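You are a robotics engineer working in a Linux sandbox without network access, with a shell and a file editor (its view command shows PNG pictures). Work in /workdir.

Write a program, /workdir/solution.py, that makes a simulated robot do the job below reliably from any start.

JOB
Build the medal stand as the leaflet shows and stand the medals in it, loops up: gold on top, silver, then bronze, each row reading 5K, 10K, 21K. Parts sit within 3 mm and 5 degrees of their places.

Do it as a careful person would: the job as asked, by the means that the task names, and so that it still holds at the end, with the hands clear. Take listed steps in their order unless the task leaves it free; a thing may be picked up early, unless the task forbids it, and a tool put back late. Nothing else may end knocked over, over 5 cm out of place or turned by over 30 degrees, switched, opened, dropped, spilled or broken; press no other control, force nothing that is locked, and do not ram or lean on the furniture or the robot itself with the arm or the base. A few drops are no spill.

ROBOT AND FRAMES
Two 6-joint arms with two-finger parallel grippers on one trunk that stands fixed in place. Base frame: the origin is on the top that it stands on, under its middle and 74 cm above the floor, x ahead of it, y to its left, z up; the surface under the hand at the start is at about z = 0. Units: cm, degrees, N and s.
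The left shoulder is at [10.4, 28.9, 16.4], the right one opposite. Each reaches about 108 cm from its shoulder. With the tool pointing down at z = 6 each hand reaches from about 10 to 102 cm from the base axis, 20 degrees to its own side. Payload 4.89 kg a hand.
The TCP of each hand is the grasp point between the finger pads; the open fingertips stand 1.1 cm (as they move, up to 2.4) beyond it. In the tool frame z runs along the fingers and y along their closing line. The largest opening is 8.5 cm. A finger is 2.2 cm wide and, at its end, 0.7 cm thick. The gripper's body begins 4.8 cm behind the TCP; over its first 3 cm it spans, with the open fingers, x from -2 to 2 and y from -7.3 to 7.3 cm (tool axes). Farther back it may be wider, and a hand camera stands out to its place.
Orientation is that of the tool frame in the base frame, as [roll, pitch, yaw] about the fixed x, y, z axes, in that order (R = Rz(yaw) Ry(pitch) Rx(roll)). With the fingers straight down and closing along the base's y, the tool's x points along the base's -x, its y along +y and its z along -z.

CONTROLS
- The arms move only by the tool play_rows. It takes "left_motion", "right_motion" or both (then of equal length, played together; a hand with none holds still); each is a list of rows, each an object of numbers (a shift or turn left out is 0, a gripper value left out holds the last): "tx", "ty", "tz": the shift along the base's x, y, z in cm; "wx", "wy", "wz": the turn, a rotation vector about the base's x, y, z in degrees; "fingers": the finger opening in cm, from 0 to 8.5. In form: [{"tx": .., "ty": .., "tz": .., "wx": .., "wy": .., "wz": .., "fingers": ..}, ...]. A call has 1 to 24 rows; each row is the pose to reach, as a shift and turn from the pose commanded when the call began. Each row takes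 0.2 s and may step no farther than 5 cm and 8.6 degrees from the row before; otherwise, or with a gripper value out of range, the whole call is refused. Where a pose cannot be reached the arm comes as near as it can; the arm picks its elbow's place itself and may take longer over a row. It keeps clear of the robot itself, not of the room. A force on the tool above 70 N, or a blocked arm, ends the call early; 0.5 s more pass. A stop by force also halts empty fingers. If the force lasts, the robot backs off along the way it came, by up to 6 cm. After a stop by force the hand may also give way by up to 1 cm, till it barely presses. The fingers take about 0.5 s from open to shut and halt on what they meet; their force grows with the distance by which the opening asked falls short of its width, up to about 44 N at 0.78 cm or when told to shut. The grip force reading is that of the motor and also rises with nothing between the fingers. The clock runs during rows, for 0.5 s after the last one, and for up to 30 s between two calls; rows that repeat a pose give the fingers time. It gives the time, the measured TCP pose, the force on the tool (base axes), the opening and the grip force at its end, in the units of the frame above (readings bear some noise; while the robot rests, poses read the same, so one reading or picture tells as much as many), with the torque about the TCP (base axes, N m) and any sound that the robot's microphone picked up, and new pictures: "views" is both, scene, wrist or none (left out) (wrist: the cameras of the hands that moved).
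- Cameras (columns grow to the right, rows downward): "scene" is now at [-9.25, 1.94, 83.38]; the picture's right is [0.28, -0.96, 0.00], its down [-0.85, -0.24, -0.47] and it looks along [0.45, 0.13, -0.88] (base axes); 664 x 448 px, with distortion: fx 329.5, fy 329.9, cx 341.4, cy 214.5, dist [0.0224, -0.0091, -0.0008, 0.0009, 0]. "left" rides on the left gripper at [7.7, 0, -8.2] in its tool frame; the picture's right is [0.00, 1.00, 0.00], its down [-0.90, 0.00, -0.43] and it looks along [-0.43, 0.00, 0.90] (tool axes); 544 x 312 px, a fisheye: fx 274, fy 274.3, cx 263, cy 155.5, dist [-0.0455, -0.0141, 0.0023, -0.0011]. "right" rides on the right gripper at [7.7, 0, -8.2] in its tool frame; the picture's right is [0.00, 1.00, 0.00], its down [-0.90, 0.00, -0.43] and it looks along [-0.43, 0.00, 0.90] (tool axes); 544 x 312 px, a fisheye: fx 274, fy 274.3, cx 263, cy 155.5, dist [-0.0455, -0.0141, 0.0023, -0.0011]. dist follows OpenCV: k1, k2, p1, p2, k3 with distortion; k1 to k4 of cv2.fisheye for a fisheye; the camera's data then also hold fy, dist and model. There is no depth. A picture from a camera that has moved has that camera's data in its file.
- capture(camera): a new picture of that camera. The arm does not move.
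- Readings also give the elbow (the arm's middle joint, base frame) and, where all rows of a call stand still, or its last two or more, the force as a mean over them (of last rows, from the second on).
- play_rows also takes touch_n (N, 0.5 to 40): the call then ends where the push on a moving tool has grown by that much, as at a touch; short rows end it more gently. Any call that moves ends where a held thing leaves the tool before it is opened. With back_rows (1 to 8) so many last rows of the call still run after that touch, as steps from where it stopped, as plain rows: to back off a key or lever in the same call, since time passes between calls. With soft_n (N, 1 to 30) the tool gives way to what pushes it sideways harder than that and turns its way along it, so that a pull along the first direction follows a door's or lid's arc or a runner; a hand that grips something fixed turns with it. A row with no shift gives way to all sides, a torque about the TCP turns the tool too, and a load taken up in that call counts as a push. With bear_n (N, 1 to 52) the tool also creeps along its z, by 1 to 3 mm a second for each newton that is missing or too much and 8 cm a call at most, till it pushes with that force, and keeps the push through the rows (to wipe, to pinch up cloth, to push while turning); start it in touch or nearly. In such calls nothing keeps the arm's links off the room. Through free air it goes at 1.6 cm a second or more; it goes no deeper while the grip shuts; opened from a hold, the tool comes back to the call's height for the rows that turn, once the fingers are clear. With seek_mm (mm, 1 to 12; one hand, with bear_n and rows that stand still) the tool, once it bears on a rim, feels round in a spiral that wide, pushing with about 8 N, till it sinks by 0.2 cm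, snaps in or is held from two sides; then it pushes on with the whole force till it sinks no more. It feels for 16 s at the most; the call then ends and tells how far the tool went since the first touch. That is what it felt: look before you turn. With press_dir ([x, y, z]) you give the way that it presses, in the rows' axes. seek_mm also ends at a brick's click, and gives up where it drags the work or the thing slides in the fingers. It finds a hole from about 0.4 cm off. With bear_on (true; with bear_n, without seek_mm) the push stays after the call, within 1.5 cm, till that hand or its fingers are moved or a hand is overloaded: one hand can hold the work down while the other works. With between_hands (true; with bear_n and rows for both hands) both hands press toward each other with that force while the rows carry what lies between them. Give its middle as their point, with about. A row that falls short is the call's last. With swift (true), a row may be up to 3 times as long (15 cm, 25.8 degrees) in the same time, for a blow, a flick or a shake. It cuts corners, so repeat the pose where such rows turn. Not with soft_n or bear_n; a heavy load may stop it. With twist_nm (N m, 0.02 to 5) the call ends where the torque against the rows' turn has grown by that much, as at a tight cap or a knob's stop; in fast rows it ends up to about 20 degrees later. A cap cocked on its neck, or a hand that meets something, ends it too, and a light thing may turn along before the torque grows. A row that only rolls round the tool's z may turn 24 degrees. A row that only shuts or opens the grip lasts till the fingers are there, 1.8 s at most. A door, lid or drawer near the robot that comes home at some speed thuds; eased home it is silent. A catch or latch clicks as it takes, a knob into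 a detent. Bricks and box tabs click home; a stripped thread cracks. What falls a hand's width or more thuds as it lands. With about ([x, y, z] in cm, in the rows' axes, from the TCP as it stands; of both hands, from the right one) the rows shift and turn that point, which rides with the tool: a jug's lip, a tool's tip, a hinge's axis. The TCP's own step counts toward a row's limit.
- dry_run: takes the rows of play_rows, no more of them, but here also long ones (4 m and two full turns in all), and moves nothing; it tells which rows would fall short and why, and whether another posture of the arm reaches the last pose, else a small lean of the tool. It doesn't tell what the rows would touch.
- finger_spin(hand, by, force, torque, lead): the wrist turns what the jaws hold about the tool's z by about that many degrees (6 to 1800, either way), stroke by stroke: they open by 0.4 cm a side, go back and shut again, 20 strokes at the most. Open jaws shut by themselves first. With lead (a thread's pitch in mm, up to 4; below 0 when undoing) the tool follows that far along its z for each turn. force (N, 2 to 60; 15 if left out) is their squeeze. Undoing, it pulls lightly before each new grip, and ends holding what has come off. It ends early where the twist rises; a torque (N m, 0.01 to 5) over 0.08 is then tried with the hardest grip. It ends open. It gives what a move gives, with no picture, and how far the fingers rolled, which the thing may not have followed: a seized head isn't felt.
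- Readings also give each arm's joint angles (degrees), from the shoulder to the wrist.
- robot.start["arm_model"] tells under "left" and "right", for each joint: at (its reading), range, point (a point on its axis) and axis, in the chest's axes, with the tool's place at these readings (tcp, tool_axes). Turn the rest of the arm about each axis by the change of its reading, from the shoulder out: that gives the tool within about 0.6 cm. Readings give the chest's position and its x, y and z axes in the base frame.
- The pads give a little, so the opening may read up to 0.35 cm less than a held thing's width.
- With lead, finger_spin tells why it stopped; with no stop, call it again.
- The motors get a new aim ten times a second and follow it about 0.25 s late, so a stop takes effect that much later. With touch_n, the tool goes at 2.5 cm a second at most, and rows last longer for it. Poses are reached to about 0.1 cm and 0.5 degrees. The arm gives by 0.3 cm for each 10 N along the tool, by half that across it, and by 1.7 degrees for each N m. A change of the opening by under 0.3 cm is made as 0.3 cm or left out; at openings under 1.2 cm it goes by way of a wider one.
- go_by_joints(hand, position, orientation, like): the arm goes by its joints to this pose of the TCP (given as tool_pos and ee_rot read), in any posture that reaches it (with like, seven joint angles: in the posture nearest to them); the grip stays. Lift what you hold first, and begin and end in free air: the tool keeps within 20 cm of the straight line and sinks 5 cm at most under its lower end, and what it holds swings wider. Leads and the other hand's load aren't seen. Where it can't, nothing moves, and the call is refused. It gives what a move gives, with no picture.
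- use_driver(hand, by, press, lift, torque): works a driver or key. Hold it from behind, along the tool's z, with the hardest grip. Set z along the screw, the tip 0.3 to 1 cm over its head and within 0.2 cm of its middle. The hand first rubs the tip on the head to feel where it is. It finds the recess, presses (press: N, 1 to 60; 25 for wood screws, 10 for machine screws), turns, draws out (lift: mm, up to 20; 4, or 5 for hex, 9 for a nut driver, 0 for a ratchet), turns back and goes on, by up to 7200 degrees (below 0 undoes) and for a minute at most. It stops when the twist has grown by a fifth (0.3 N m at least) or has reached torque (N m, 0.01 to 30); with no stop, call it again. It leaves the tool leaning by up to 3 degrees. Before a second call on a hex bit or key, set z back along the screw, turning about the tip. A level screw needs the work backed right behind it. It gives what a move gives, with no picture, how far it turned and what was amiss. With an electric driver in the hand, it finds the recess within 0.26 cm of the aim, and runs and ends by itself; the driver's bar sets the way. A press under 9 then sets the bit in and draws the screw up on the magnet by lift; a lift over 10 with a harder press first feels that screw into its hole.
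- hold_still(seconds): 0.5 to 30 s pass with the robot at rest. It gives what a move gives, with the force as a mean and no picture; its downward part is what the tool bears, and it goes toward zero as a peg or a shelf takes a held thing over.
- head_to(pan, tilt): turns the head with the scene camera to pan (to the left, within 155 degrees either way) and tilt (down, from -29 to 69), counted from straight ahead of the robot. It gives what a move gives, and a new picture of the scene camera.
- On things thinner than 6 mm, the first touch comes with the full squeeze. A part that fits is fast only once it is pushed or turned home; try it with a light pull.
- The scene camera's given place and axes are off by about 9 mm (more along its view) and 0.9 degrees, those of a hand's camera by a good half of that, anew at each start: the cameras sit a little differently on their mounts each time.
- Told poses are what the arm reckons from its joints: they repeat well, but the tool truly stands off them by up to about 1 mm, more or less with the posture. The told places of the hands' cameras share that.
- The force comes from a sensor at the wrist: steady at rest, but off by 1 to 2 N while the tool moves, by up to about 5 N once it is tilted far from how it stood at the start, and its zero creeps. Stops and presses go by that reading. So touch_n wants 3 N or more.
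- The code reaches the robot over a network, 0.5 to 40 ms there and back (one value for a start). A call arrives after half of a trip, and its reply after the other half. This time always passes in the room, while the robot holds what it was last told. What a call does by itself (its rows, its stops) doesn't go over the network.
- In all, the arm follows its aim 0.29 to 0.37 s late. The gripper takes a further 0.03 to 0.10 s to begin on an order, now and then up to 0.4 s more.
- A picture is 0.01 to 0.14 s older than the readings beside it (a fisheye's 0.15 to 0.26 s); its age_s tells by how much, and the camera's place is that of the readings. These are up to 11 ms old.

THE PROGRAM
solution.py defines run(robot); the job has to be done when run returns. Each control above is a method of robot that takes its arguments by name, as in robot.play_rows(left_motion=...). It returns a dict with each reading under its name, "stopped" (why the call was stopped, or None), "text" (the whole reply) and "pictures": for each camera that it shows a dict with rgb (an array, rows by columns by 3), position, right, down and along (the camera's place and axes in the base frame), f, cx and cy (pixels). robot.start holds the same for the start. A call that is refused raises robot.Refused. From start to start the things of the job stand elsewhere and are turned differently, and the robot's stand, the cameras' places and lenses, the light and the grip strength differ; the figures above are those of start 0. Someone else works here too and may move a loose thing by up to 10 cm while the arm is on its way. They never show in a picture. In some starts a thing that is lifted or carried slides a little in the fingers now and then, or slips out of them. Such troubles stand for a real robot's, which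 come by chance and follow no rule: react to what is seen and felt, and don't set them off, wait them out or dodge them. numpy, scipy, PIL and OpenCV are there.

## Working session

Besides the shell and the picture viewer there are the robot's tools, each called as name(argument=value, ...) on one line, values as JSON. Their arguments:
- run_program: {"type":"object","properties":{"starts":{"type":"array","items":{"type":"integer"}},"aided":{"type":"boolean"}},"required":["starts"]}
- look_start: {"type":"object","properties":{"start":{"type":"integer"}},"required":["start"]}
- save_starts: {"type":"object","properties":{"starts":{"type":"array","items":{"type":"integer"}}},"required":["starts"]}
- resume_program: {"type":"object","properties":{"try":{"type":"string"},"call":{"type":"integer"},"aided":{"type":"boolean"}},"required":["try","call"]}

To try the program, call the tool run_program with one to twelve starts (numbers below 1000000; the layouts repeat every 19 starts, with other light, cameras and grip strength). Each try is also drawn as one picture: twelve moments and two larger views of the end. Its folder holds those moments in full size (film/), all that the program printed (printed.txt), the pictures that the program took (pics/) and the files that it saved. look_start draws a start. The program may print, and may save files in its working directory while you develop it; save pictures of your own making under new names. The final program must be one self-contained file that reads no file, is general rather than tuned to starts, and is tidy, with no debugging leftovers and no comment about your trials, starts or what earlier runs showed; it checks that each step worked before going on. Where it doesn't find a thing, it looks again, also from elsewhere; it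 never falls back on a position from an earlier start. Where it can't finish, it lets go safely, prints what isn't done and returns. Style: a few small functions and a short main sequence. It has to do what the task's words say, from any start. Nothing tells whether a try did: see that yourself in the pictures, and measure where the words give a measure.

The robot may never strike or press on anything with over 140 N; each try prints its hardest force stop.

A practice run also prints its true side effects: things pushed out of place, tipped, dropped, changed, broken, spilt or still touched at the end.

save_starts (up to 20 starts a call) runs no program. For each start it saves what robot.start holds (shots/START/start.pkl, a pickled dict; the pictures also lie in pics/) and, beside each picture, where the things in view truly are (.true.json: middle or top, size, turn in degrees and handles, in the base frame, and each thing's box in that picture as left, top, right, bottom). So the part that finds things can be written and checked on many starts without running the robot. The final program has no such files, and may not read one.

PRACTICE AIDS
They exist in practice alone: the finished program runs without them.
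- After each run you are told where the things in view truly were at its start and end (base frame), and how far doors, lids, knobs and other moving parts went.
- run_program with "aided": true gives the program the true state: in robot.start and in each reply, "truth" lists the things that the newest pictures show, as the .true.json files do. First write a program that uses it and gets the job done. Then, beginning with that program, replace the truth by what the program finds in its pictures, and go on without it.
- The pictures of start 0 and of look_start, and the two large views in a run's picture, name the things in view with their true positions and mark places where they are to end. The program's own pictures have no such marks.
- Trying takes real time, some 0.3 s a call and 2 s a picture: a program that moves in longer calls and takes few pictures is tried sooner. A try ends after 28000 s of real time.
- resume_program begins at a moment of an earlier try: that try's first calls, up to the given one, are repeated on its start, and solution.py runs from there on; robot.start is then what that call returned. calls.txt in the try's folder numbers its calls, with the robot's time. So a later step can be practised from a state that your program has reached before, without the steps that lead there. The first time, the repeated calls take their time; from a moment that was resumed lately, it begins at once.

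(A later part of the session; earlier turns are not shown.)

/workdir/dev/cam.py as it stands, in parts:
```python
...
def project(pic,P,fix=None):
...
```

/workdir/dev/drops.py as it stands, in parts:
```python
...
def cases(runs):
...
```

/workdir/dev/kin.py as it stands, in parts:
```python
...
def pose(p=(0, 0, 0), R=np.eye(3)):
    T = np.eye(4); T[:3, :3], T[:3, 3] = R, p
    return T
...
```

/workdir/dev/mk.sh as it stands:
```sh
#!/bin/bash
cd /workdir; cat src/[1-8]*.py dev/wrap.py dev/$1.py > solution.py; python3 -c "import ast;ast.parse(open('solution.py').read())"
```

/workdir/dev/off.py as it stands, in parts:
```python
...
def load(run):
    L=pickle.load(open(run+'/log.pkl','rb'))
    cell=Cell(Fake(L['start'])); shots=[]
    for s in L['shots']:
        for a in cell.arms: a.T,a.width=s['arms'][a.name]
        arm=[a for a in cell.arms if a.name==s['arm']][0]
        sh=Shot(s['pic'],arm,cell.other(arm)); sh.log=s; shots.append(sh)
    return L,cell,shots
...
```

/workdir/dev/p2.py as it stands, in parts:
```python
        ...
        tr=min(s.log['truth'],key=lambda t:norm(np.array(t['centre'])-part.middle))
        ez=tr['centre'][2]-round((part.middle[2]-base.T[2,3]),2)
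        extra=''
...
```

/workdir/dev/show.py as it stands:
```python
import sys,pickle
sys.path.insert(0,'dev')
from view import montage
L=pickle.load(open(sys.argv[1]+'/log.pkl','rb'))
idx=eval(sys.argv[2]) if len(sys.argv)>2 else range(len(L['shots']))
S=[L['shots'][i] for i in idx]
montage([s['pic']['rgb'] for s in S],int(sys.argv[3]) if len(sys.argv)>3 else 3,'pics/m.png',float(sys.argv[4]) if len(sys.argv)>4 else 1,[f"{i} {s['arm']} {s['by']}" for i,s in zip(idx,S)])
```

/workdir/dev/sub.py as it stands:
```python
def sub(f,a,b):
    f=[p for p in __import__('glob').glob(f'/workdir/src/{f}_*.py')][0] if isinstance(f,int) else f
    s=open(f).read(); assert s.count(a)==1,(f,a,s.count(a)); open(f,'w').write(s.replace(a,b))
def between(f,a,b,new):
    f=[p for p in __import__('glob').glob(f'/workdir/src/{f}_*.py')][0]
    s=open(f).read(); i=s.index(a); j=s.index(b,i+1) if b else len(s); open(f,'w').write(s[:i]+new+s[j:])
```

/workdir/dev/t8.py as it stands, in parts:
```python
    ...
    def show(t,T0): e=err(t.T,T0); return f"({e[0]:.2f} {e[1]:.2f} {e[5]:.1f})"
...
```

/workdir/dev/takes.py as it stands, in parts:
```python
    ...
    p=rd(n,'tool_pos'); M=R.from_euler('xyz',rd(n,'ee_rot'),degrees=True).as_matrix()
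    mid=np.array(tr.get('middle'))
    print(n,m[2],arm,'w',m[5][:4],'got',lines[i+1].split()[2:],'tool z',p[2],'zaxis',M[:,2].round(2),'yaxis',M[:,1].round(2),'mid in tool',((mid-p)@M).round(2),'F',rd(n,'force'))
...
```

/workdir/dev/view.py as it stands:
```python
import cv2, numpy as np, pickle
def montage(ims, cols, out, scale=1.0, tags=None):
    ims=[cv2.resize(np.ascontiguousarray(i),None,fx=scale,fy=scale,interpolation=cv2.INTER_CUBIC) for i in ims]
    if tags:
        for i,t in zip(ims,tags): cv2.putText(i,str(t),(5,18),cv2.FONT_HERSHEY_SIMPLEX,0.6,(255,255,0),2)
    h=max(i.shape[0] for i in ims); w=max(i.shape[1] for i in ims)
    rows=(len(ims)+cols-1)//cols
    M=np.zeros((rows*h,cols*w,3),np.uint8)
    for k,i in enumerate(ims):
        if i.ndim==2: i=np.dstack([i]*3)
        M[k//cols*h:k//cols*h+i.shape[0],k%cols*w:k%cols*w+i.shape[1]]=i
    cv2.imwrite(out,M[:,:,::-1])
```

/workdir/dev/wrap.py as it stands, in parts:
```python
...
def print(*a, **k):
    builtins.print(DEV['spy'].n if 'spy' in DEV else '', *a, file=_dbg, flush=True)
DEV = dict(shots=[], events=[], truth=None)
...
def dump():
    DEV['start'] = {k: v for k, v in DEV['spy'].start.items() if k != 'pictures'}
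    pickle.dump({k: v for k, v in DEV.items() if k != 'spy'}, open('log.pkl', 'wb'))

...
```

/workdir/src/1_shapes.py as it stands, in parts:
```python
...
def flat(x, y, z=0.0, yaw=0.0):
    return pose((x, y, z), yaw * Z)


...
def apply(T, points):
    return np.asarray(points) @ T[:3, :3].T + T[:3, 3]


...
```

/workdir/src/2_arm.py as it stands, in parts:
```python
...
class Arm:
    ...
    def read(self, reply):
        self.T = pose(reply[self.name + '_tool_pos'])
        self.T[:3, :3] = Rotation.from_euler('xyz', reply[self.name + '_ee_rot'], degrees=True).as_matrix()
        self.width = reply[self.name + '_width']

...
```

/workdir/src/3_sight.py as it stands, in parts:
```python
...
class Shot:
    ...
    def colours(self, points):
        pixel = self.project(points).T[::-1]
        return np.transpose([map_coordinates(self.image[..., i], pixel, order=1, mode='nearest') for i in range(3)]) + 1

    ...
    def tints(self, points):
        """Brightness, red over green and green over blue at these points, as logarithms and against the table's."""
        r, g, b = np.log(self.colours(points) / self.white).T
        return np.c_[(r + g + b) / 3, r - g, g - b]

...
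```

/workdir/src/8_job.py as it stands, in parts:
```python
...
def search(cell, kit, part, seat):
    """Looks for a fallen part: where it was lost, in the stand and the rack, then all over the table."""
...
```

```bash
cd /workdir && ls -la runs/*/log.pkl 2>/dev/null | awk '{print $5,$9}' | head -50; du -sh runs shots dev; df -h /workdir | tail -1; cat dev/off.py; cat dev/drops.py | head -60; grep -h "left the tool\|MISHAP it slipped" runs/01[0-5]*/dbg.txt | wc -l
```

```text
17929943 runs/003_start15/log.pkl
16394124 runs/004_start2/log.pkl
7205970 runs/006_start1/log.pkl
7208456 runs/006_start3/log.pkl
30781750 runs/007_start3/log.pkl
6183063 runs/008_start0/log.pkl
6183256 runs/008_start10/log.pkl
6181470 runs/008_start11/log.pkl
6182256 runs/008_start2/log.pkl
6181388 runs/008_start4/log.pkl
6183188 runs/008_start5/log.pkl
6181486 runs/008_start6/log.pkl
6183133 runs/008_start7/log.pkl
6181394 runs/008_start8/log.pkl
6181483 runs/008_start9/log.pkl
15013547 runs/009_start0/log.pkl
34731763 runs/009_start10/log.pkl
31630978 runs/009_start2/log.pkl
31643503 runs/009_start4/log.pkl
31636148 runs/009_start6/log.pkl
34747091 runs/009_start7/log.pkl
22796747 runs/009_start8/log.pkl
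11888912 runs/009_start9/log.pkl
39950711 runs/010_start0/log.pkl
9828080 runs/010_start1/log.pkl
39919357 runs/010_start11/log.pkl
39915757 runs/010_start13/log.pkl
39901415 runs/010_start14/log.pkl
17589942 runs/010_start15/log.pkl
39926672 runs/010_start16/log.pkl
30141916 runs/010_start17/log.pkl
8769809 runs/010_start5/log.pkl
38240655 runs/011_start0/log.pkl
20173977 runs/011_start1/log.pkl
32045037 runs/013_start17/log.pkl
40829296 runs/013_start18/log.pkl
32554370 runs/013_start3/log.pkl
9792264 runs/013_start5/log.pkl
32563150 runs/013_start9/log.pkl
15585126 runs/014_start0/log.pkl
17145504 runs/014_start13/log.pkl
15070926 runs/014_start15/log.pkl
15582318 runs/014_start3/log.pkl
15602647 runs/014_start8/log.pkl
33631375 runs/015_start20/log.pkl
40317272 runs/015_start21/log.pkl
32045154 runs/015_start23/log.pkl
38273820 runs/015_start24/log.pkl
32048234 runs/015_start25/log.pkl
33644201 runs/015_start26/log.pkl
1.3G	runs
51M	shots
996K	dev
/dev/vda        252G  2.7G   79G   4% /
import glob,pickle,sys,time,os
sys.path.insert(0,'/workdir/dev')
for f in sorted(glob.glob('/workdir/src/[1-8]*.py')): exec(compile(open(f).read(),f,'exec'))
from view import montage
np.set_printoptions(precision=3,suppress=True,linewidth=170)
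class Fake:
    Refused=Exception
    def __init__(s,start): s.start=start
    def dry_run(s,**k): return dict(text='every row is in reach')
def load(run):
    L=pickle.load(open(run+'/log.pkl','rb'))
    cell=Cell(Fake(L['start'])); shots=[]
    for s in L['shots']:
        for a in cell.arms: a.T,a.width=s['arms'][a.name]
        arm=[a for a in cell.arms if a.name==s['arm']][0]
        sh=Shot(s['pic'],arm,cell.other(arm)); sh.log=s; shots.append(sh)
    return L,cell,shots
def truth_T(t):
    n=t['name']; x,y,_=t['centre']; z=t['foot_top_z'][0]
    return flat(x,y,z,t['yaw']+(90 if 'side' in n and 'sided' not in n else 0))
def shape_of(n):
    for k,v in (('base',BASE),('stepped',SIDE),('rail',RAIL),('title',PLATE),('round',MEDALS['5K']),('six',MEDALS['10K']),('square',MEDALS['21K'])):
        if k in n: return v
def overlay(shot,things,scale=2,only=None):
    im=cv2.resize((255*(shot.lens['rgb']/255.)**0.7).astype(np.uint8),None,fx=scale,fy=scale,interpolation=cv2.INTER_CUBIC)
    for t in only or things:
        e=placed_edges(t,shot.edges_of(t,things))
        if len(e):
            for p in shot.project(e[:,:3]): cv2.circle(im,tuple(np.round((p+0.5)*scale-0.5).astype(int)),1,(0,255,0),-1)
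    return im
def err(T,U):
    D=inv(U)@T; return np.r_[D[:3,3],turn_of(D)]
def shp(n):
    for k,v in (('base',BASE),('side rack',SIDE_RACK),('medal rack',MEDAL_RACK),('side',SIDE),('rail',RAIL),('title',PLATE),('leaflet',LEAFLET),*MEDALS.items()):
        if k in n: return v
_src=open('/workdir/dev/e5.py').read(); exec(_src[_src.index('def truth_things'):_src.index('def run')])
SURVEYS=sorted(glob.glob('/workdir/runs/008_*'))+['/workdir/runs/006_start1','/workdir/runs/006_start3']
def scene_of(shot):
    "things of a logged shot, with holders"
    raw=shot.log['things']; things=[Thing(n,shp(n) or LEAFLET,T.copy()) for n,T,h in raw]
    arms={'left':None,'right':None}
    for t,(n,T,h) in zip(things,raw):
        if h in arms: t.held=True
        elif h:
            c=[u for u in things if u.name==h]
            t.put(T,min(c,key=lambda u:norm((inv(u.T)@T)[1:3,3]-(0,1.3))))
    shot.arm.mount=shot.log['mount'].copy()
    return things
def terr(t,truth):
    c=apply(t.T,(0,0,t.shape.height/2)); u=min(truth,key=lambda u:norm(np.array(u['centre'])-c)); return (c-u['centre'])@t.T[:3,:3]
def kit_of(cell,shot):
    "a kit with the logged state of a shot"
    kit=Kit(); raw=shot.log['things']; used=set()
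    order=[kit.base,None,kit.side_rack,*kit.sides,kit.medal_rack,kit.plate,*kit.medals,*kit.rails]
    names=[r[0] for r in raw]; things=[]
    pools={'base':[kit.base],'side rack':[kit.side_rack],'side':list(kit.sides),'medal rack':[kit.medal_rack],'title plate':[kit.plate],'rail':list(kit.rails)}
    med=list(kit.medals)
    for n,T,h in raw:
        if n=='leaflet': t=Thing('leaflet',LEAFLET,T)
        elif 'K medal' in n: t=med.pop(0); t.name,t.shape=n,MEDALS[n.split()[1]]
        else: t=pools[n].pop(0)
        t.place,t.holder=T.copy(),None; things.append(t)
    for t,(n,T,h) in zip(things,raw):
        if h in('left','right'): t.put(T,[a for a in cell.arms if a.name==h][0])
        elif h:
            c=[u for u in things if u.name==h]
            t.put(T,min(c,key=lambda u:norm((inv(u.T)@T)[1:3,3]-(0,1.3))))
    cell.things=things; cell.walls[1]=max(69,kit.base.T[1,3]+70)
    return kit
def at_shot(run,n):
    L,cell,shots=load(run); shot=[s for s in shots if s.log['n']<=n][-1]
    for a in cell.arms: a.T,a.width=shot.log['arms'][a.name]
    for a in cell.arms: a.parked=a.balls() if a is not shot.arm else a.body(PARKED+(a.inward*90,0,0,0,0,0))[1]
    cell.active=shot.arm; shot.arm.mount=shot.log['mount'].copy()
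    return L,cell,kit_of(cell,shot),shot
def why(self, arm, joints, load=NOTHING, partner=None, part=None, low=False):
    joints=np.reshape(joints,(-1,6))
    bad=~((joints>=JOINT_LOW)&(joints<=JOINT_HIGH))
    if bad.any(): return 'lim%s'%np.flatnonzero(bad.any(0))
    partner=self.other(arm).parked if partner is None else partner; out=[]
    for i,q in enumerate(joints):
        T,near,fore,hand=arm.body(q); ld=moved_balls(T,load); links=np.r_[near[4:],fore]; b=np.vstack([links,hand]+([] if low else [ld])); boxes=self.boxes(part,arm)
        for k,v in dict(reach=(q[2]-17)/10,selfhand=ball_gap(hand,near)-1+.7*low,selfload=ball_gap(ld,near)-1+.7*low,partner=ball_gap(np.r_[b,ld],partner)-1,mast=ball_gap(np.r_[b,ld],MAST_BALLS)-1,box=box_gap(b,boxes)+1,linkbox=box_gap(links,boxes),wall=(self.walls-b[:,:2]-b[:,3:]).min()).items(): out.append((v,k,i))
    v,k,i=min(out); return '%s%.1f@%d/%d'%(k,v,i,len(joints))
def trace():
    _c=Cell.clearance
    def c(self,*a,**k):
        print(('L:' if k.get('low') else '')+why(self,*a,**k),end=' '); return _c(self,*a,**k)
    Cell.clearance=c; return _c
exec(open('/workdir/dev/off.py').read())
def cases(runs):
    out=[]
    for r in runs:
        L,cell,shots=load(r); d={}
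        for s in shots:
            t=s.log['tag']
            if t and t[0] in('wide','close'): d.setdefault(t[1],{}).setdefault(t[0],[]).append(s)
        for name,v in d.items():
            if 'close' in v:
                c=v['close'][0].log['tag'][2]
                tr=min(v['close'][0].log['truth'],key=lambda t:norm(np.array(t['centre'])-c))
                out.append(dict(run=r,name=name,cell=cell,truth=tr,c=c,**v))
    return out
if __name__=='__main__':
    C=cases(sorted(glob.glob('/workdir/runs/010_*')))
    ims=[];tags=[]
    for i,c in enumerate(C):
        print(i,c['run'][-7:],c['name'],c['c'],c['truth']['tilt'],c['truth']['foot_top_z'],'spot off %.1f'%norm((c['wide'][0].log['tag'][2]-c['c'])[:2]),len(c['wide']),len(c['close']))
        for s in c['close'][:3]:
            s.arm.mount=s.log['mount']
            p=s.project(c['c'][None])[0]; ims.append(cv2.getRectSubPix(s.lens['rgb'],(130,130),tuple(map(float,p)))); tags.append(i)
        for _ in range(3-len(c['close'])): ims.append(np.zeros((130,130,3),np.uint8)); tags.append('')
    montage([(255*(i/255.)**0.7).astype(np.uint8) for i in ims],12,'pics/m.png',1.2,tags)
10
```

```bash
cd /workdir && for r in runs/01[0-8]*; do if grep -q "slipped" $r/dbg.txt 2>/dev/null; then echo "== $r"; grep -B2 -A3 "MISHAP it slipped" $r/dbg.txt | grep -v "look\|check\|wide" | cut -c1-100 | awk '/DROP/{d=1} {a=a"\n"$0} /^--/{if(!d)print a; a="";d=0} END{if(!d)print a}' | head -12; fi; done 2>/dev/null | grep -v '^$' | head -90; cat shots/0/pics/*scene*.true.json | head -c 900
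```

```text
== runs/011_start15
186  take -0.04 2.6
189 MISHAP it slipped out of the fingers
== runs/013_start15
281  take 0.03 0.4
289 MISHAP it slipped out of the fingers
--
545  take -0.01 0.4
548 MISHAP it slipped out of the fingers
== runs/013_start18
195  take -0.01 2.6
198 MISHAP it slipped out of the fingers
--
361  take 0.0 0.4
362 MISHAP it slipped out of the fingers
== runs/013_start8
382  take 0.02 0.39
385 MISHAP it slipped out of the fingers
== runs/014_start15
== runs/015_start24
80  take 0.03 2.6
85 MISHAP it slipped out of the fingers
116  close 4 0.89 [40.99 17.12  1.36] [-0.   -0.01  1.  ]
121 rail left [ 0. -0.  0.] 2.6 0
== runs/015_start27
531  take -0.06 0.39
532 MISHAP it slipped out of the fingers
== runs/015_start34
198  take -0.02 2.6
199 MISHAP it slipped out of the fingers
--
262  take -0.01 0.41
265 MISHAP it slipped out of the fingers
== runs/018_start19
== runs/018_start22
455  take -0.02 0.4
458 MISHAP it slipped out of the fingers
--
510 silver 21K medal left [ 69. -69.  69.] 4.6 None
514  take -0.5 4.6
517 MISHAP it slipped out of the fingers
--
== runs/018_start28
== runs/018_start29
== runs/018_start30
1458  in hand 0.62 [-0.01  0.02 -0.1 ] [ 2.1 -0.5 -0.2] [34. -0. 20.] [ 0. -0.  0.]
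1463  in hand 0.52 [ 0.05  0.05 -0.09] [ 4.4 -0.5  0.1] [30. -0. 20.] [ 0. -0.  0.]
1467 MISHAP it slipped out of the fingers
== runs/018_start36
{"time_s": 0.0, "things": [{"name": "medal stand base", "centre": [25.0, 13.2, 1.0], "size": [29.0, 20.0, 2.0], "yaw": 6.0, "tilt": 0, "foot_top_z": [0.0, 2.0], "box": [287, 186, 380, 298]}, {"name": "stepped side", "centre": [26.4, 34.8, 6.1], "size": [1.2, 15.0, 10.1], "yaw": -86.0, "tilt": 0, "foot_top_z": [1.0, 11.1], "box": [254, 173, 274, 224]}, {"name": "stepped side", "centre": [26.7, 29.8, 6.1], "size": [1.2, 15.0, 10.1], "yaw": -86.0, "tilt": 0, "foot_top_z": [1.0, 11.1], "box": [272, 176, 291, 233]}, {"name": "slotted rail", "centre": [32.0, 43.5, 1.4], "size": [26.0, 2.6, 2.8], "yaw": -2.0, "tilt": 0, "foot_top_z": [0.0, 2.8], "box": [236, 153, 267, 205]}, {"name": "slotted rail", "centre": [31.5, 48.3, 1.4], "size": [26.0, 2.6, 2.8], "yaw": 0.0, "tilt": 0, "foot_top_z": [0.0, 2.8], "box": [226, 150, 251, 190]}, {"name": "slotted rail", "centre": [32.2, 58.3, 1.4], "size": [2
```

```bash
cd /workdir && python3 - <<'E'
exec(open('/workdir/dev/sub.py').read())
sub('/workdir/dev/wrap.py',"""    pickle.dump({k: v for k, v in DEV.items() if k != 'spy'}, open('log.pkl', 'wb'))""","""    pics = [cv2.imencode('.png', s['pic']['rgb'])[1] for s in DEV['shots']]
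    for i in range(0, len(pics), 80): pickle.dump(pics[i:i + 80], open('rgb%02d.pkl' % (i // 80), 'wb'))
    for s in DEV['shots']: s['pic'] = dict(s['pic'], rgb=None)
    pickle.dump({k: v for k, v in DEV.items() if k != 'spy'}, open('log.pkl', 'wb'))""")
open('/workdir/dev/logs.py','w').write('''import pickle,glob,cv2
def read_log(run):
    L=pickle.load(open(run+'/log.pkl','rb'))
    pics=sum((pickle.load(open(f,'rb')) for f in sorted(glob.glob(run+'/rgb*.pkl'))),[])
    for s,p in zip(L['shots'],pics): s['pic']['rgb']=cv2.imdecode(p,-1)
    return L
''')
sub('/workdir/dev/off.py',"    L=pickle.load(open(run+'/log.pkl','rb'))","    from logs import read_log\n    L=read_log(run)")
sub('/workdir/dev/show.py',"L=pickle.load(open(sys.argv[1]+'/log.pkl','rb'))","from logs import read_log\nL=read_log(sys.argv[1])")
sub('/workdir/dev/takes.py',"tr.get('middle')","tr['centre']")
E
OMP_NUM_THREADS=1 python3 dev/drops.py | cut -c1-110; cat dev/e5.py | head -70
```

```text
def view_from(spot, yaw, tilt):
    return flat(*spot, yaw) @ pose(turn=tilt * Y) @ DOWN

def truth_things(tr):
    def T(t): return flat(*t['centre'][:2], t['foot_top_z'][0], t['yaw'] + 90 * ('stepped' in t['name']))
    by = lambda k: [t for t in tr if k in t['name']]
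    base = Thing('base', BASE, T(by('base')[0]))
    a, b = [T(t) for t in by('stepped')]
    mid = a.copy(); mid[:3, 3] = (a[:3, 3] + b[:3, 3]) / 2
    srack = Thing('side rack', SIDE_RACK, mid @ flat(0, 0, -1))
    sides = [Thing('side', SIDE, flat(0, y, 1), srack) for y in (2.5, -2.5)]
    rails = [Thing('rail', RAIL, T(t)) for t in by('rail')]
    mrack = Thing('medal rack', MEDAL_RACK, T(by('title')[0]) @ inv(flat(-7.5, 0, 0.6, -90)))
    plate = Thing('title plate', PLATE, flat(-7.5, 0, 0.6, -90), mrack)
    rows = [('bronze 21K', 'gold 5K', 'silver 10K'), ('silver 21K', 'bronze 5K', 'gold 10K'), ('silver 5K', 'gold 21K', 'bronze 10K')]
    medals = {n: Thing(n, MEDALS[n.split()[1]], flat(x, y, 0.6, -90), mrack) for x, row in zip((-2.5, 2.5, 7.5), rows) for y, n in zip((6.4, 0, -6.4), row)}
    return base, srack, sides, rails, mrack, plate, medals

def run(robot):
    cell = Cell(Spy(robot))
    try:
        base, srack, sides, rails, mrack, plate, medals = truth_things(robot.start['truth'])
        for arm in cell.arms:
            arm.move(raised(arm.T, max(0, 42 - arm.T[2, 3])), 1.2)
        wall = Thing('table', Shape(oblong(20, 27), 150), flat(60, 0))
        real = [base, srack, *sides, *rails, mrack, plate, *medals.values()]
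        for arm, spots in zip(cell.arms[::-1], ([(32, -50, 48), (30, -25, 48), (30, 0, 48)], [(32, 55, 48), (30, 25, 48), (30, -5, 48)])):
            cell.things = [wall]
            cell.use(arm)
            shots = []
            for spot in spots:
                cell.go(arm, view_from(spot, 0, 15))
                shots.append(cell.shoot(arm))
            cell.things = real
            q = arm.joints(flat(*base.T[:2, 3], 24) @ DOWN)
            for spin in (-135, -45, 45, 135):
                q[5] = spin
                cell.go(arm, arm.body(q)[0])
                shots.append(cell.shoot(arm))
            print(arm.name, fit(base, shots, cell.things, reach=16, mount_leeway=MOUNT))
        steps = [(side, Seat(base, flat(x, 1.5, 1, 90), 1, False)) for side, x in zip(sides, (-11, 11))]
        steps += [(plate, Seat(base, flat(0, -8.5, 1), 1, True))]
        steps += [(rail, Seat(base, flat(0, y, z), 1.4, True)) for rail, y, z in zip(rails, (-3.5, 1.5, 6.5), (3.7, 6.7, 9.7))]
        for part, seat in steps:
            install(cell, part, seat)
        for metal, rail in zip(('gold', 'silver', 'bronze'), rails[::-1]):
            for race, x in zip(MEDALS, (-6.4, 0, 6.4)):
                place = inv(rail.place) @ flat(x, rail.place[1, 3], rail.place[2, 3] + 1.3)
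                install(cell, medals[metal + ' ' + race], Seat(rail, place, 1.5, True))
        cell.park(cell.active)
    except Exception:
        traceback.print_exc()
    finally:
        dump()Traceback (most recent call last):
  File "/workdir/dev/drops.py", line 16, in <module>
    C=cases(sorted(glob.glob('/workdir/runs/010_*')))
  File "/workdir/dev/drops.py", line 5, in cases
    L,cell,shots=load(r); d={}
                 ~~~~^^^
  File "<string>", line 12, in load
  File "/workdir/dev/logs.py", line 3, in read_log
    L=pickle.load(open(run+'/log.pkl','rb'))
                  ~~~~^^^^^^^^^^^^^^^^^^^^^
FileNotFoundError: [Errno 2] No such file or directory: '/workdir/runs/010_start12/log.pkl'
```

```bash
cd /workdir && cat > dev/t51.py <<'E'
__name__='x'
exec(open('/workdir/dev/drops.py').read())
C=cases([r[:-8] for r in sorted(glob.glob('/workdir/runs/010_*/log.pkl'))])
ims=[];tags=[]
print(collections.Counter((c['name'].split()[-1],'flat' if c['truth']['tilt']>84 and c['truth']['tilt']<96 else 'up' if c['truth']['tilt']<6 else 'lean') for c in C))
for i,c in enumerate(C):
    if 'plate' not in c['name']: continue
    print(i,c['run'][-7:],c['name'],c['c'],c['truth']['tilt'],c['truth']['foot_top_z'],len(c['wide']),len(c['close']))
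    for s in c['close'][:4]:
        s.arm.mount=s.log['mount']
        p=s.project(c['c'][None])[0]; ims.append(cv2.getRectSubPix(s.lens['rgb'],(200,150),tuple(map(float,p)))); tags.append(i)
montage([(255*(i/255.)**0.7).astype(np.uint8) for i in ims],4,'pics/m.png',1.5,tags)
E
OMP_NUM_THREADS=1 python3 dev/t51.py
```

```text
Counter({('medal', 'lean'): 11, ('medal', 'flat'): 6, ('medal', 'up'): 5, ('plate', 'up'): 1})
16 start15 title plate [ 18.1 -35.6   2.3] 0 [0.6, 4.0] 3 3
```

View /workdir/pics/m.png

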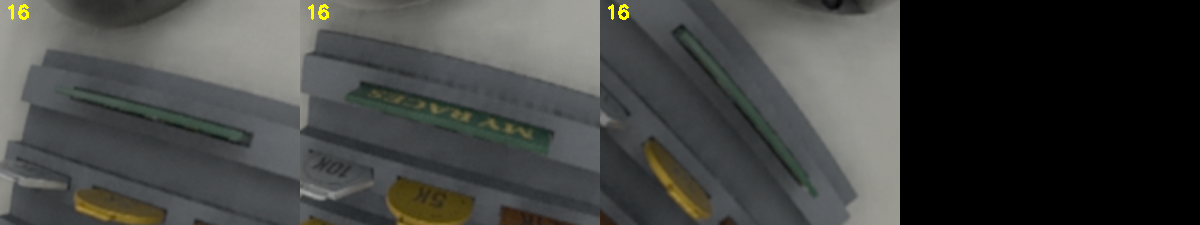

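```bash
cd /workdir && cat > dev/peek.py <<'E'
import cv2, numpy as np
def run(robot):
    print(robot.start['text'][:900], file=open('dbg.txt','w'))
    ims=[robot.capture(camera=c)['pictures'][c]['rgb'] for c in ('left','right')]
    cv2.imwrite('peek.png', (255*(np.hstack(ims)[..., ::-1]/255.)**0.7).astype(np.uint8))
E
cp dev/peek.py solution.py; sed -n 458,461p runs/018_start30/calls.txt
```

```text
458 951.7 s play_rows
459 951.7 s dry_run
460 954.5 s play_rows
461 955.6 s play_rows
```

resume_program(try="018_start30", call=460, aided=true)

```text
start 30: the program ran to its end; ended at 955 s after 2 calls; force stops 0; side effects: md rail1 is still touched; picture: runs/019_start30/film.png
truly, at the start (base frame, cm): medal stand base middle [35.8, 8.0, 1.0], turned -92.0 degrees; stepped side middle [44.4, 33.7, 6.1], turned -97.0 degrees; stepped side middle [43.8, 28.7, 6.1], turned -97.0 degrees; slotted rail middle [44.2, 42.1, 1.4], turned 171.0 degrees; slotted rail middle [44.0, 51.7, 1.4], turned -12.0 degrees; slotted rail middle [30.9, 63.7, 1.4], turned -169.0 degrees; title plate middle [15.7, -19.0, 2.3], turned -90.0 degrees; round bronze medal middle [25.7, -18.9, 3.5], turned -90.0 degrees; six sided bronze medal middle [30.7, -25.3, 3.4], turned -90.0 degrees; square bronze medal middle [20.6, -12.6, 3.3], turned -90.0 degrees; round silver medal middle [30.6, -12.5, 3.5], turned -90.0 degrees; six sided silver medal middle [20.7, -25.4, 3.4], turned -90.0 degrees; square silver medal middle [25.6, -12.5, 3.3], turned -90.0 degrees; round gold medal middle [20.7, -19.0, 3.5], turned -90.0 degrees; six sided gold medal middle [25.7, -25.3, 3.4], turned -90.0 degrees; square gold medal middle [30.7, -18.9, 3.3], turned -90.0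 degrees
truly, at the end (base frame, cm): medal stand base middle [35.8, 8.0, 1.0], turned -92.0 degrees; stepped side middle [37.6, 18.9, 6.1], turned -92.0 degrees; stepped side middle [37.0, -3.1, 6.1], turned -92.0 degrees; slotted rail middle [21.0, 7.9, 1.4], turned 90.0 degrees; slotted rail middle [37.3, 7.9, 8.1], turned 88.0 degrees; slotted rail middle [32.3, 8.1, 5.1], turned 88.0 degrees; title plate middle [27.3, 8.2, 2.7], turned -91.0 degrees; round bronze medal middle [25.7, -18.9, 3.5], turned -90.0 degrees; six sided bronze medal middle [30.7, -25.3, 3.4], turned -90.0 degrees; square bronze medal middle [20.7, -12.6, 3.3], turned -90.0 degrees; round silver medal middle [30.7, -12.5, 3.5], turned -90.0 degrees; six sided silver medal middle [20.7, -25.4, 3.4], turned -90.0 degrees; square silver medal middle [25.7, -12.5, 3.3], turned -90.0 degrees; round gold medal middle [43.7, 7.3, 2.2], turned -42.0 degrees; six sided gold medal middle [25.7, -25.3, 3.4], turned -90.0 degrees; square gold medal middle [30.7, -18.9, 3.3], turned -90.0 degrees
```

```bash
cd /workdir && dev/mk.sh m1; grep right_ runs/019_start30/dbg.txt | head -5; cat > dev/t52.py <<'E'
exec(open('/workdir/dev/off.py').read())
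import re
t=open('/workdir/runs/019_start30/dbg.txt').read()
p=eval(re.search(r'right_tool_pos: (.*)',t)[1]); e=eval(re.search(r'right_ee_rot: (.*)',t)[1])
T=pose(p); T[:3,:3]=Rotation.from_euler('xyz',e,degrees=True).as_matrix()
print(T)
edge=apply(flat(37.3,7.9,9.5,88),[(x,-1.3,0) for x in np.arange(-8,8.1,1)])
print(apply(inv(T),edge).round(1).tolist())
E
python3 dev/t52.py
```

```text
right_tool_pos: [43.24, 6.82, 6.85]
right_ee_rot: [179.7, 5.4, -145.8]
right_force: [-0.5, -1.2, 0.6]
right_torque: [0.17, -0.12, -0.03]
right_width: 6.24
[[-0.823 -0.562  0.075 43.24 ]
 [-0.56   0.827  0.057  6.82 ]
 [-0.094  0.005 -0.996  6.85 ]
 [ 0.     0.     0.     1.   ]]
[[7.7, -3.0, -3.4], [7.1, -2.2, -3.3], [6.5, -1.4, -3.3], [5.9, -0.6, -3.2], [5.3, 0.3, -3.2], [4.8, 1.1, -3.1], [4.2, 1.9, -3.0], [3.6, 2.7, -3.0], [3.0, 3.5, -2.9], [2.4, 4.3, -2.9], [1.8, 5.1, -2.8], [1.2, 5.9, -2.7], [0.6, 6.7, -2.7], [0.1, 7.5, -2.6], [-0.5, 8.3, -2.6], [-1.1, 9.1, -2.5], [-1.7, 9.9, -2.4]]
```

View /workdir/runs/019_start30/peek.png

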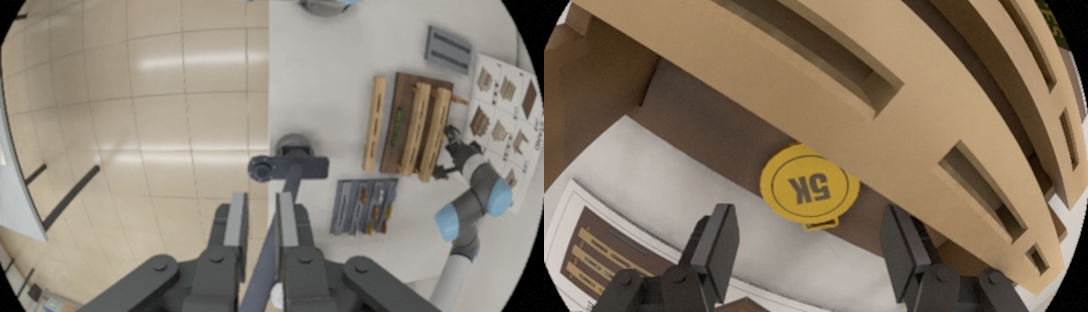

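```bash
cd /workdir && python3 - <<'E'
import glob,re,collections,numpy as np
D=collections.defaultdict(list)
for run in sorted(glob.glob('runs/018*')):
    lines=open(run+'/dbg.txt').read().split('\n'); prev=''
    for l,nx in zip(lines,lines[1:]):
        m=re.match(r'\d+\s+look (.*) ([\d.]+) \[(.*)\]',l)
        if m and ' look ' in prev and ' take ' in nx: D[m[1]].append(float(m[2]))
        prev=l
for k,v in sorted(D.items()):
    v=np.sort(v); print(k,len(v),v[:12],np.median(v))
E
cat dev/plan.py
```

```text
base 3 [0.76 0.8  0.8 ] 0.8
medal rack 30 [0.25 0.36 0.36 0.38 0.39 0.39 0.43 0.48 0.5  0.5  0.54 0.56] 0.59
rail 12 [0.45 0.45 0.5  0.5  0.52 0.54 0.55 0.6  0.62 0.62 0.63 0.66] 0.545
side rack 13 [0.41 0.41 0.45 0.52 0.55 0.55 0.56 0.57 0.57 0.58 0.58 0.6 ] 0.56
exec(open('/workdir/dev/off.py').read())
import json
def setup(st):
    start=pickle.load(open(f'/workdir/shots/{st}/start.pkl','rb'))
    tr=json.load(open(glob.glob(f'/workdir/shots/{st}/pics/*scene*.true.json')[0])); tr=tr if isinstance(tr,list) else tr['things']
    cell,kit=Cell(Fake(start)),Kit()
    base,srack,sides,rails,mrack,plate,medals=truth_things(tr)
    kit.base.place,kit.side_rack.place,kit.medal_rack.place=base.T,srack.T,mrack.T
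    if len(rails)<3: rails.append(Thing('',RAIL,flat(30,48,0,0)))
    for a,b in zip(kit.rails,rails): a.place=b.T
    for t,n in zip(kit.medals,['silver 10K','gold 5K','bronze 21K','gold 10K','bronze 5K','silver 21K','bronze 10K','gold 21K','silver 5K']): t.name,t.shape=n+' medal',MEDALS[n.split()[1]]
    front=max(np.r_[apply(base.T,[(x,y,0) for x in(-14.5,14.5) for y in (-10,10)]),apply(mrack.T,[(x,y,0) for x in(-10,10) for y in (-10,10)])][:,0])
    cell.walls[1]=max(69,base.T[1,3]+70); cell.things=kit.all+[Thing('leaflet',LEAFLET,flat(front+4,base.T[1,3]-5,0,0))]
    for a in cell.arms: a.width=1.6; a.T=a.body(PARKED+(a.inward*90,0,0,0,0,0))[0]; a.parked=a.balls()
    return cell,kit
if __name__=='__main__':
  for st in eval(sys.argv[1]):
    cell,kit=setup(st); out=[]; t0=time.time(); steps=leaflet_steps(kit)
    def bring(cell,part,seat):
        w=next(ways(cell,part,seat),None)
        out.append(('*' if not seat.holder else '')+(f"{w[0].name[0]}{w[1].cost:.1f}"+(f"h{max(T[2,3] for T in w[3]):.0f}" if w[3] else 'HAND') if w else 'NONE'))
        if w: cell.active=w[0]
        part.put(seat.at(0),seat.holder); return True
    check=lambda *a:None
    build(cell,kit,steps)
    print(st,*out,f'{time.time()-t0:.0f}s',flush=True)
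```

```bash
cd /workdir && cat > dev/t53.py <<'E'
exec(open('/workdir/dev/off.py').read())
ims=[]
for run in ['015_start20','015_start23','015_start25','015_start26','015_start24','013_start9']:
    L,cell,shots=load('runs/'+run)
    for s in shots:
        st={n:h for n,T,h in s.log['things']}
        if s.log['by']=='view' and st.get('title plate')=='base':
            T=[T for n,T,h in s.log['things'] if n=='title plate'][0]; s.arm.mount=s.log['mount']
            r,c=np.mgrid[:59,:135]; P=apply(T,np.c_[(c.ravel()-67)/10,np.full(r.size,-0.2),1.7+(29-r.ravel())/10])
            col=s.colours(P).reshape(59,135,3); t=s.tints(P).reshape(59,135,3)
            g=np.clip(np.minimum(-t[...,1],t[...,2])/0.3,0,1)
            print(run,t[14:17,20:110].mean((0,1)),t[32:36,20:110].mean((0,1)),t[20:28,30:100].mean((0,1)))
            ims+=[(255*(col/255.)**0.6).astype(np.uint8),np.dstack([g*255]*3).astype(np.uint8)]
            break
montage(ims,4,'pics/m.png',2,['']*len(ims))
E
OMP_NUM_THREADS=1 python3 dev/t53.py
```

```text
015_start20 [-1.489 -0.288  0.317] [-2.667 -0.121  1.148] [-1.692 -0.032  0.927]
015_start23 [-1.591 -0.364  0.287] [-2.47  -0.457  0.866] [-1.61  -0.138  0.714]
015_start25 [-1.375 -0.259  0.268] [-2.352 -0.183  1.018] [-1.519 -0.045  0.784]
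015_start26 [-1.452 -0.214  0.168] [-2.915 -0.227  1.043] [-1.725 -0.066  0.684]
015_start24 [-1.226 -0.334  0.219] [-2.027 -0.273  0.781] [-1.312 -0.087  0.651]
013_start9 [-1.496 -0.35   0.268] [-2.432 -0.219  1.011] [-1.688 -0.068  0.76 ]
```

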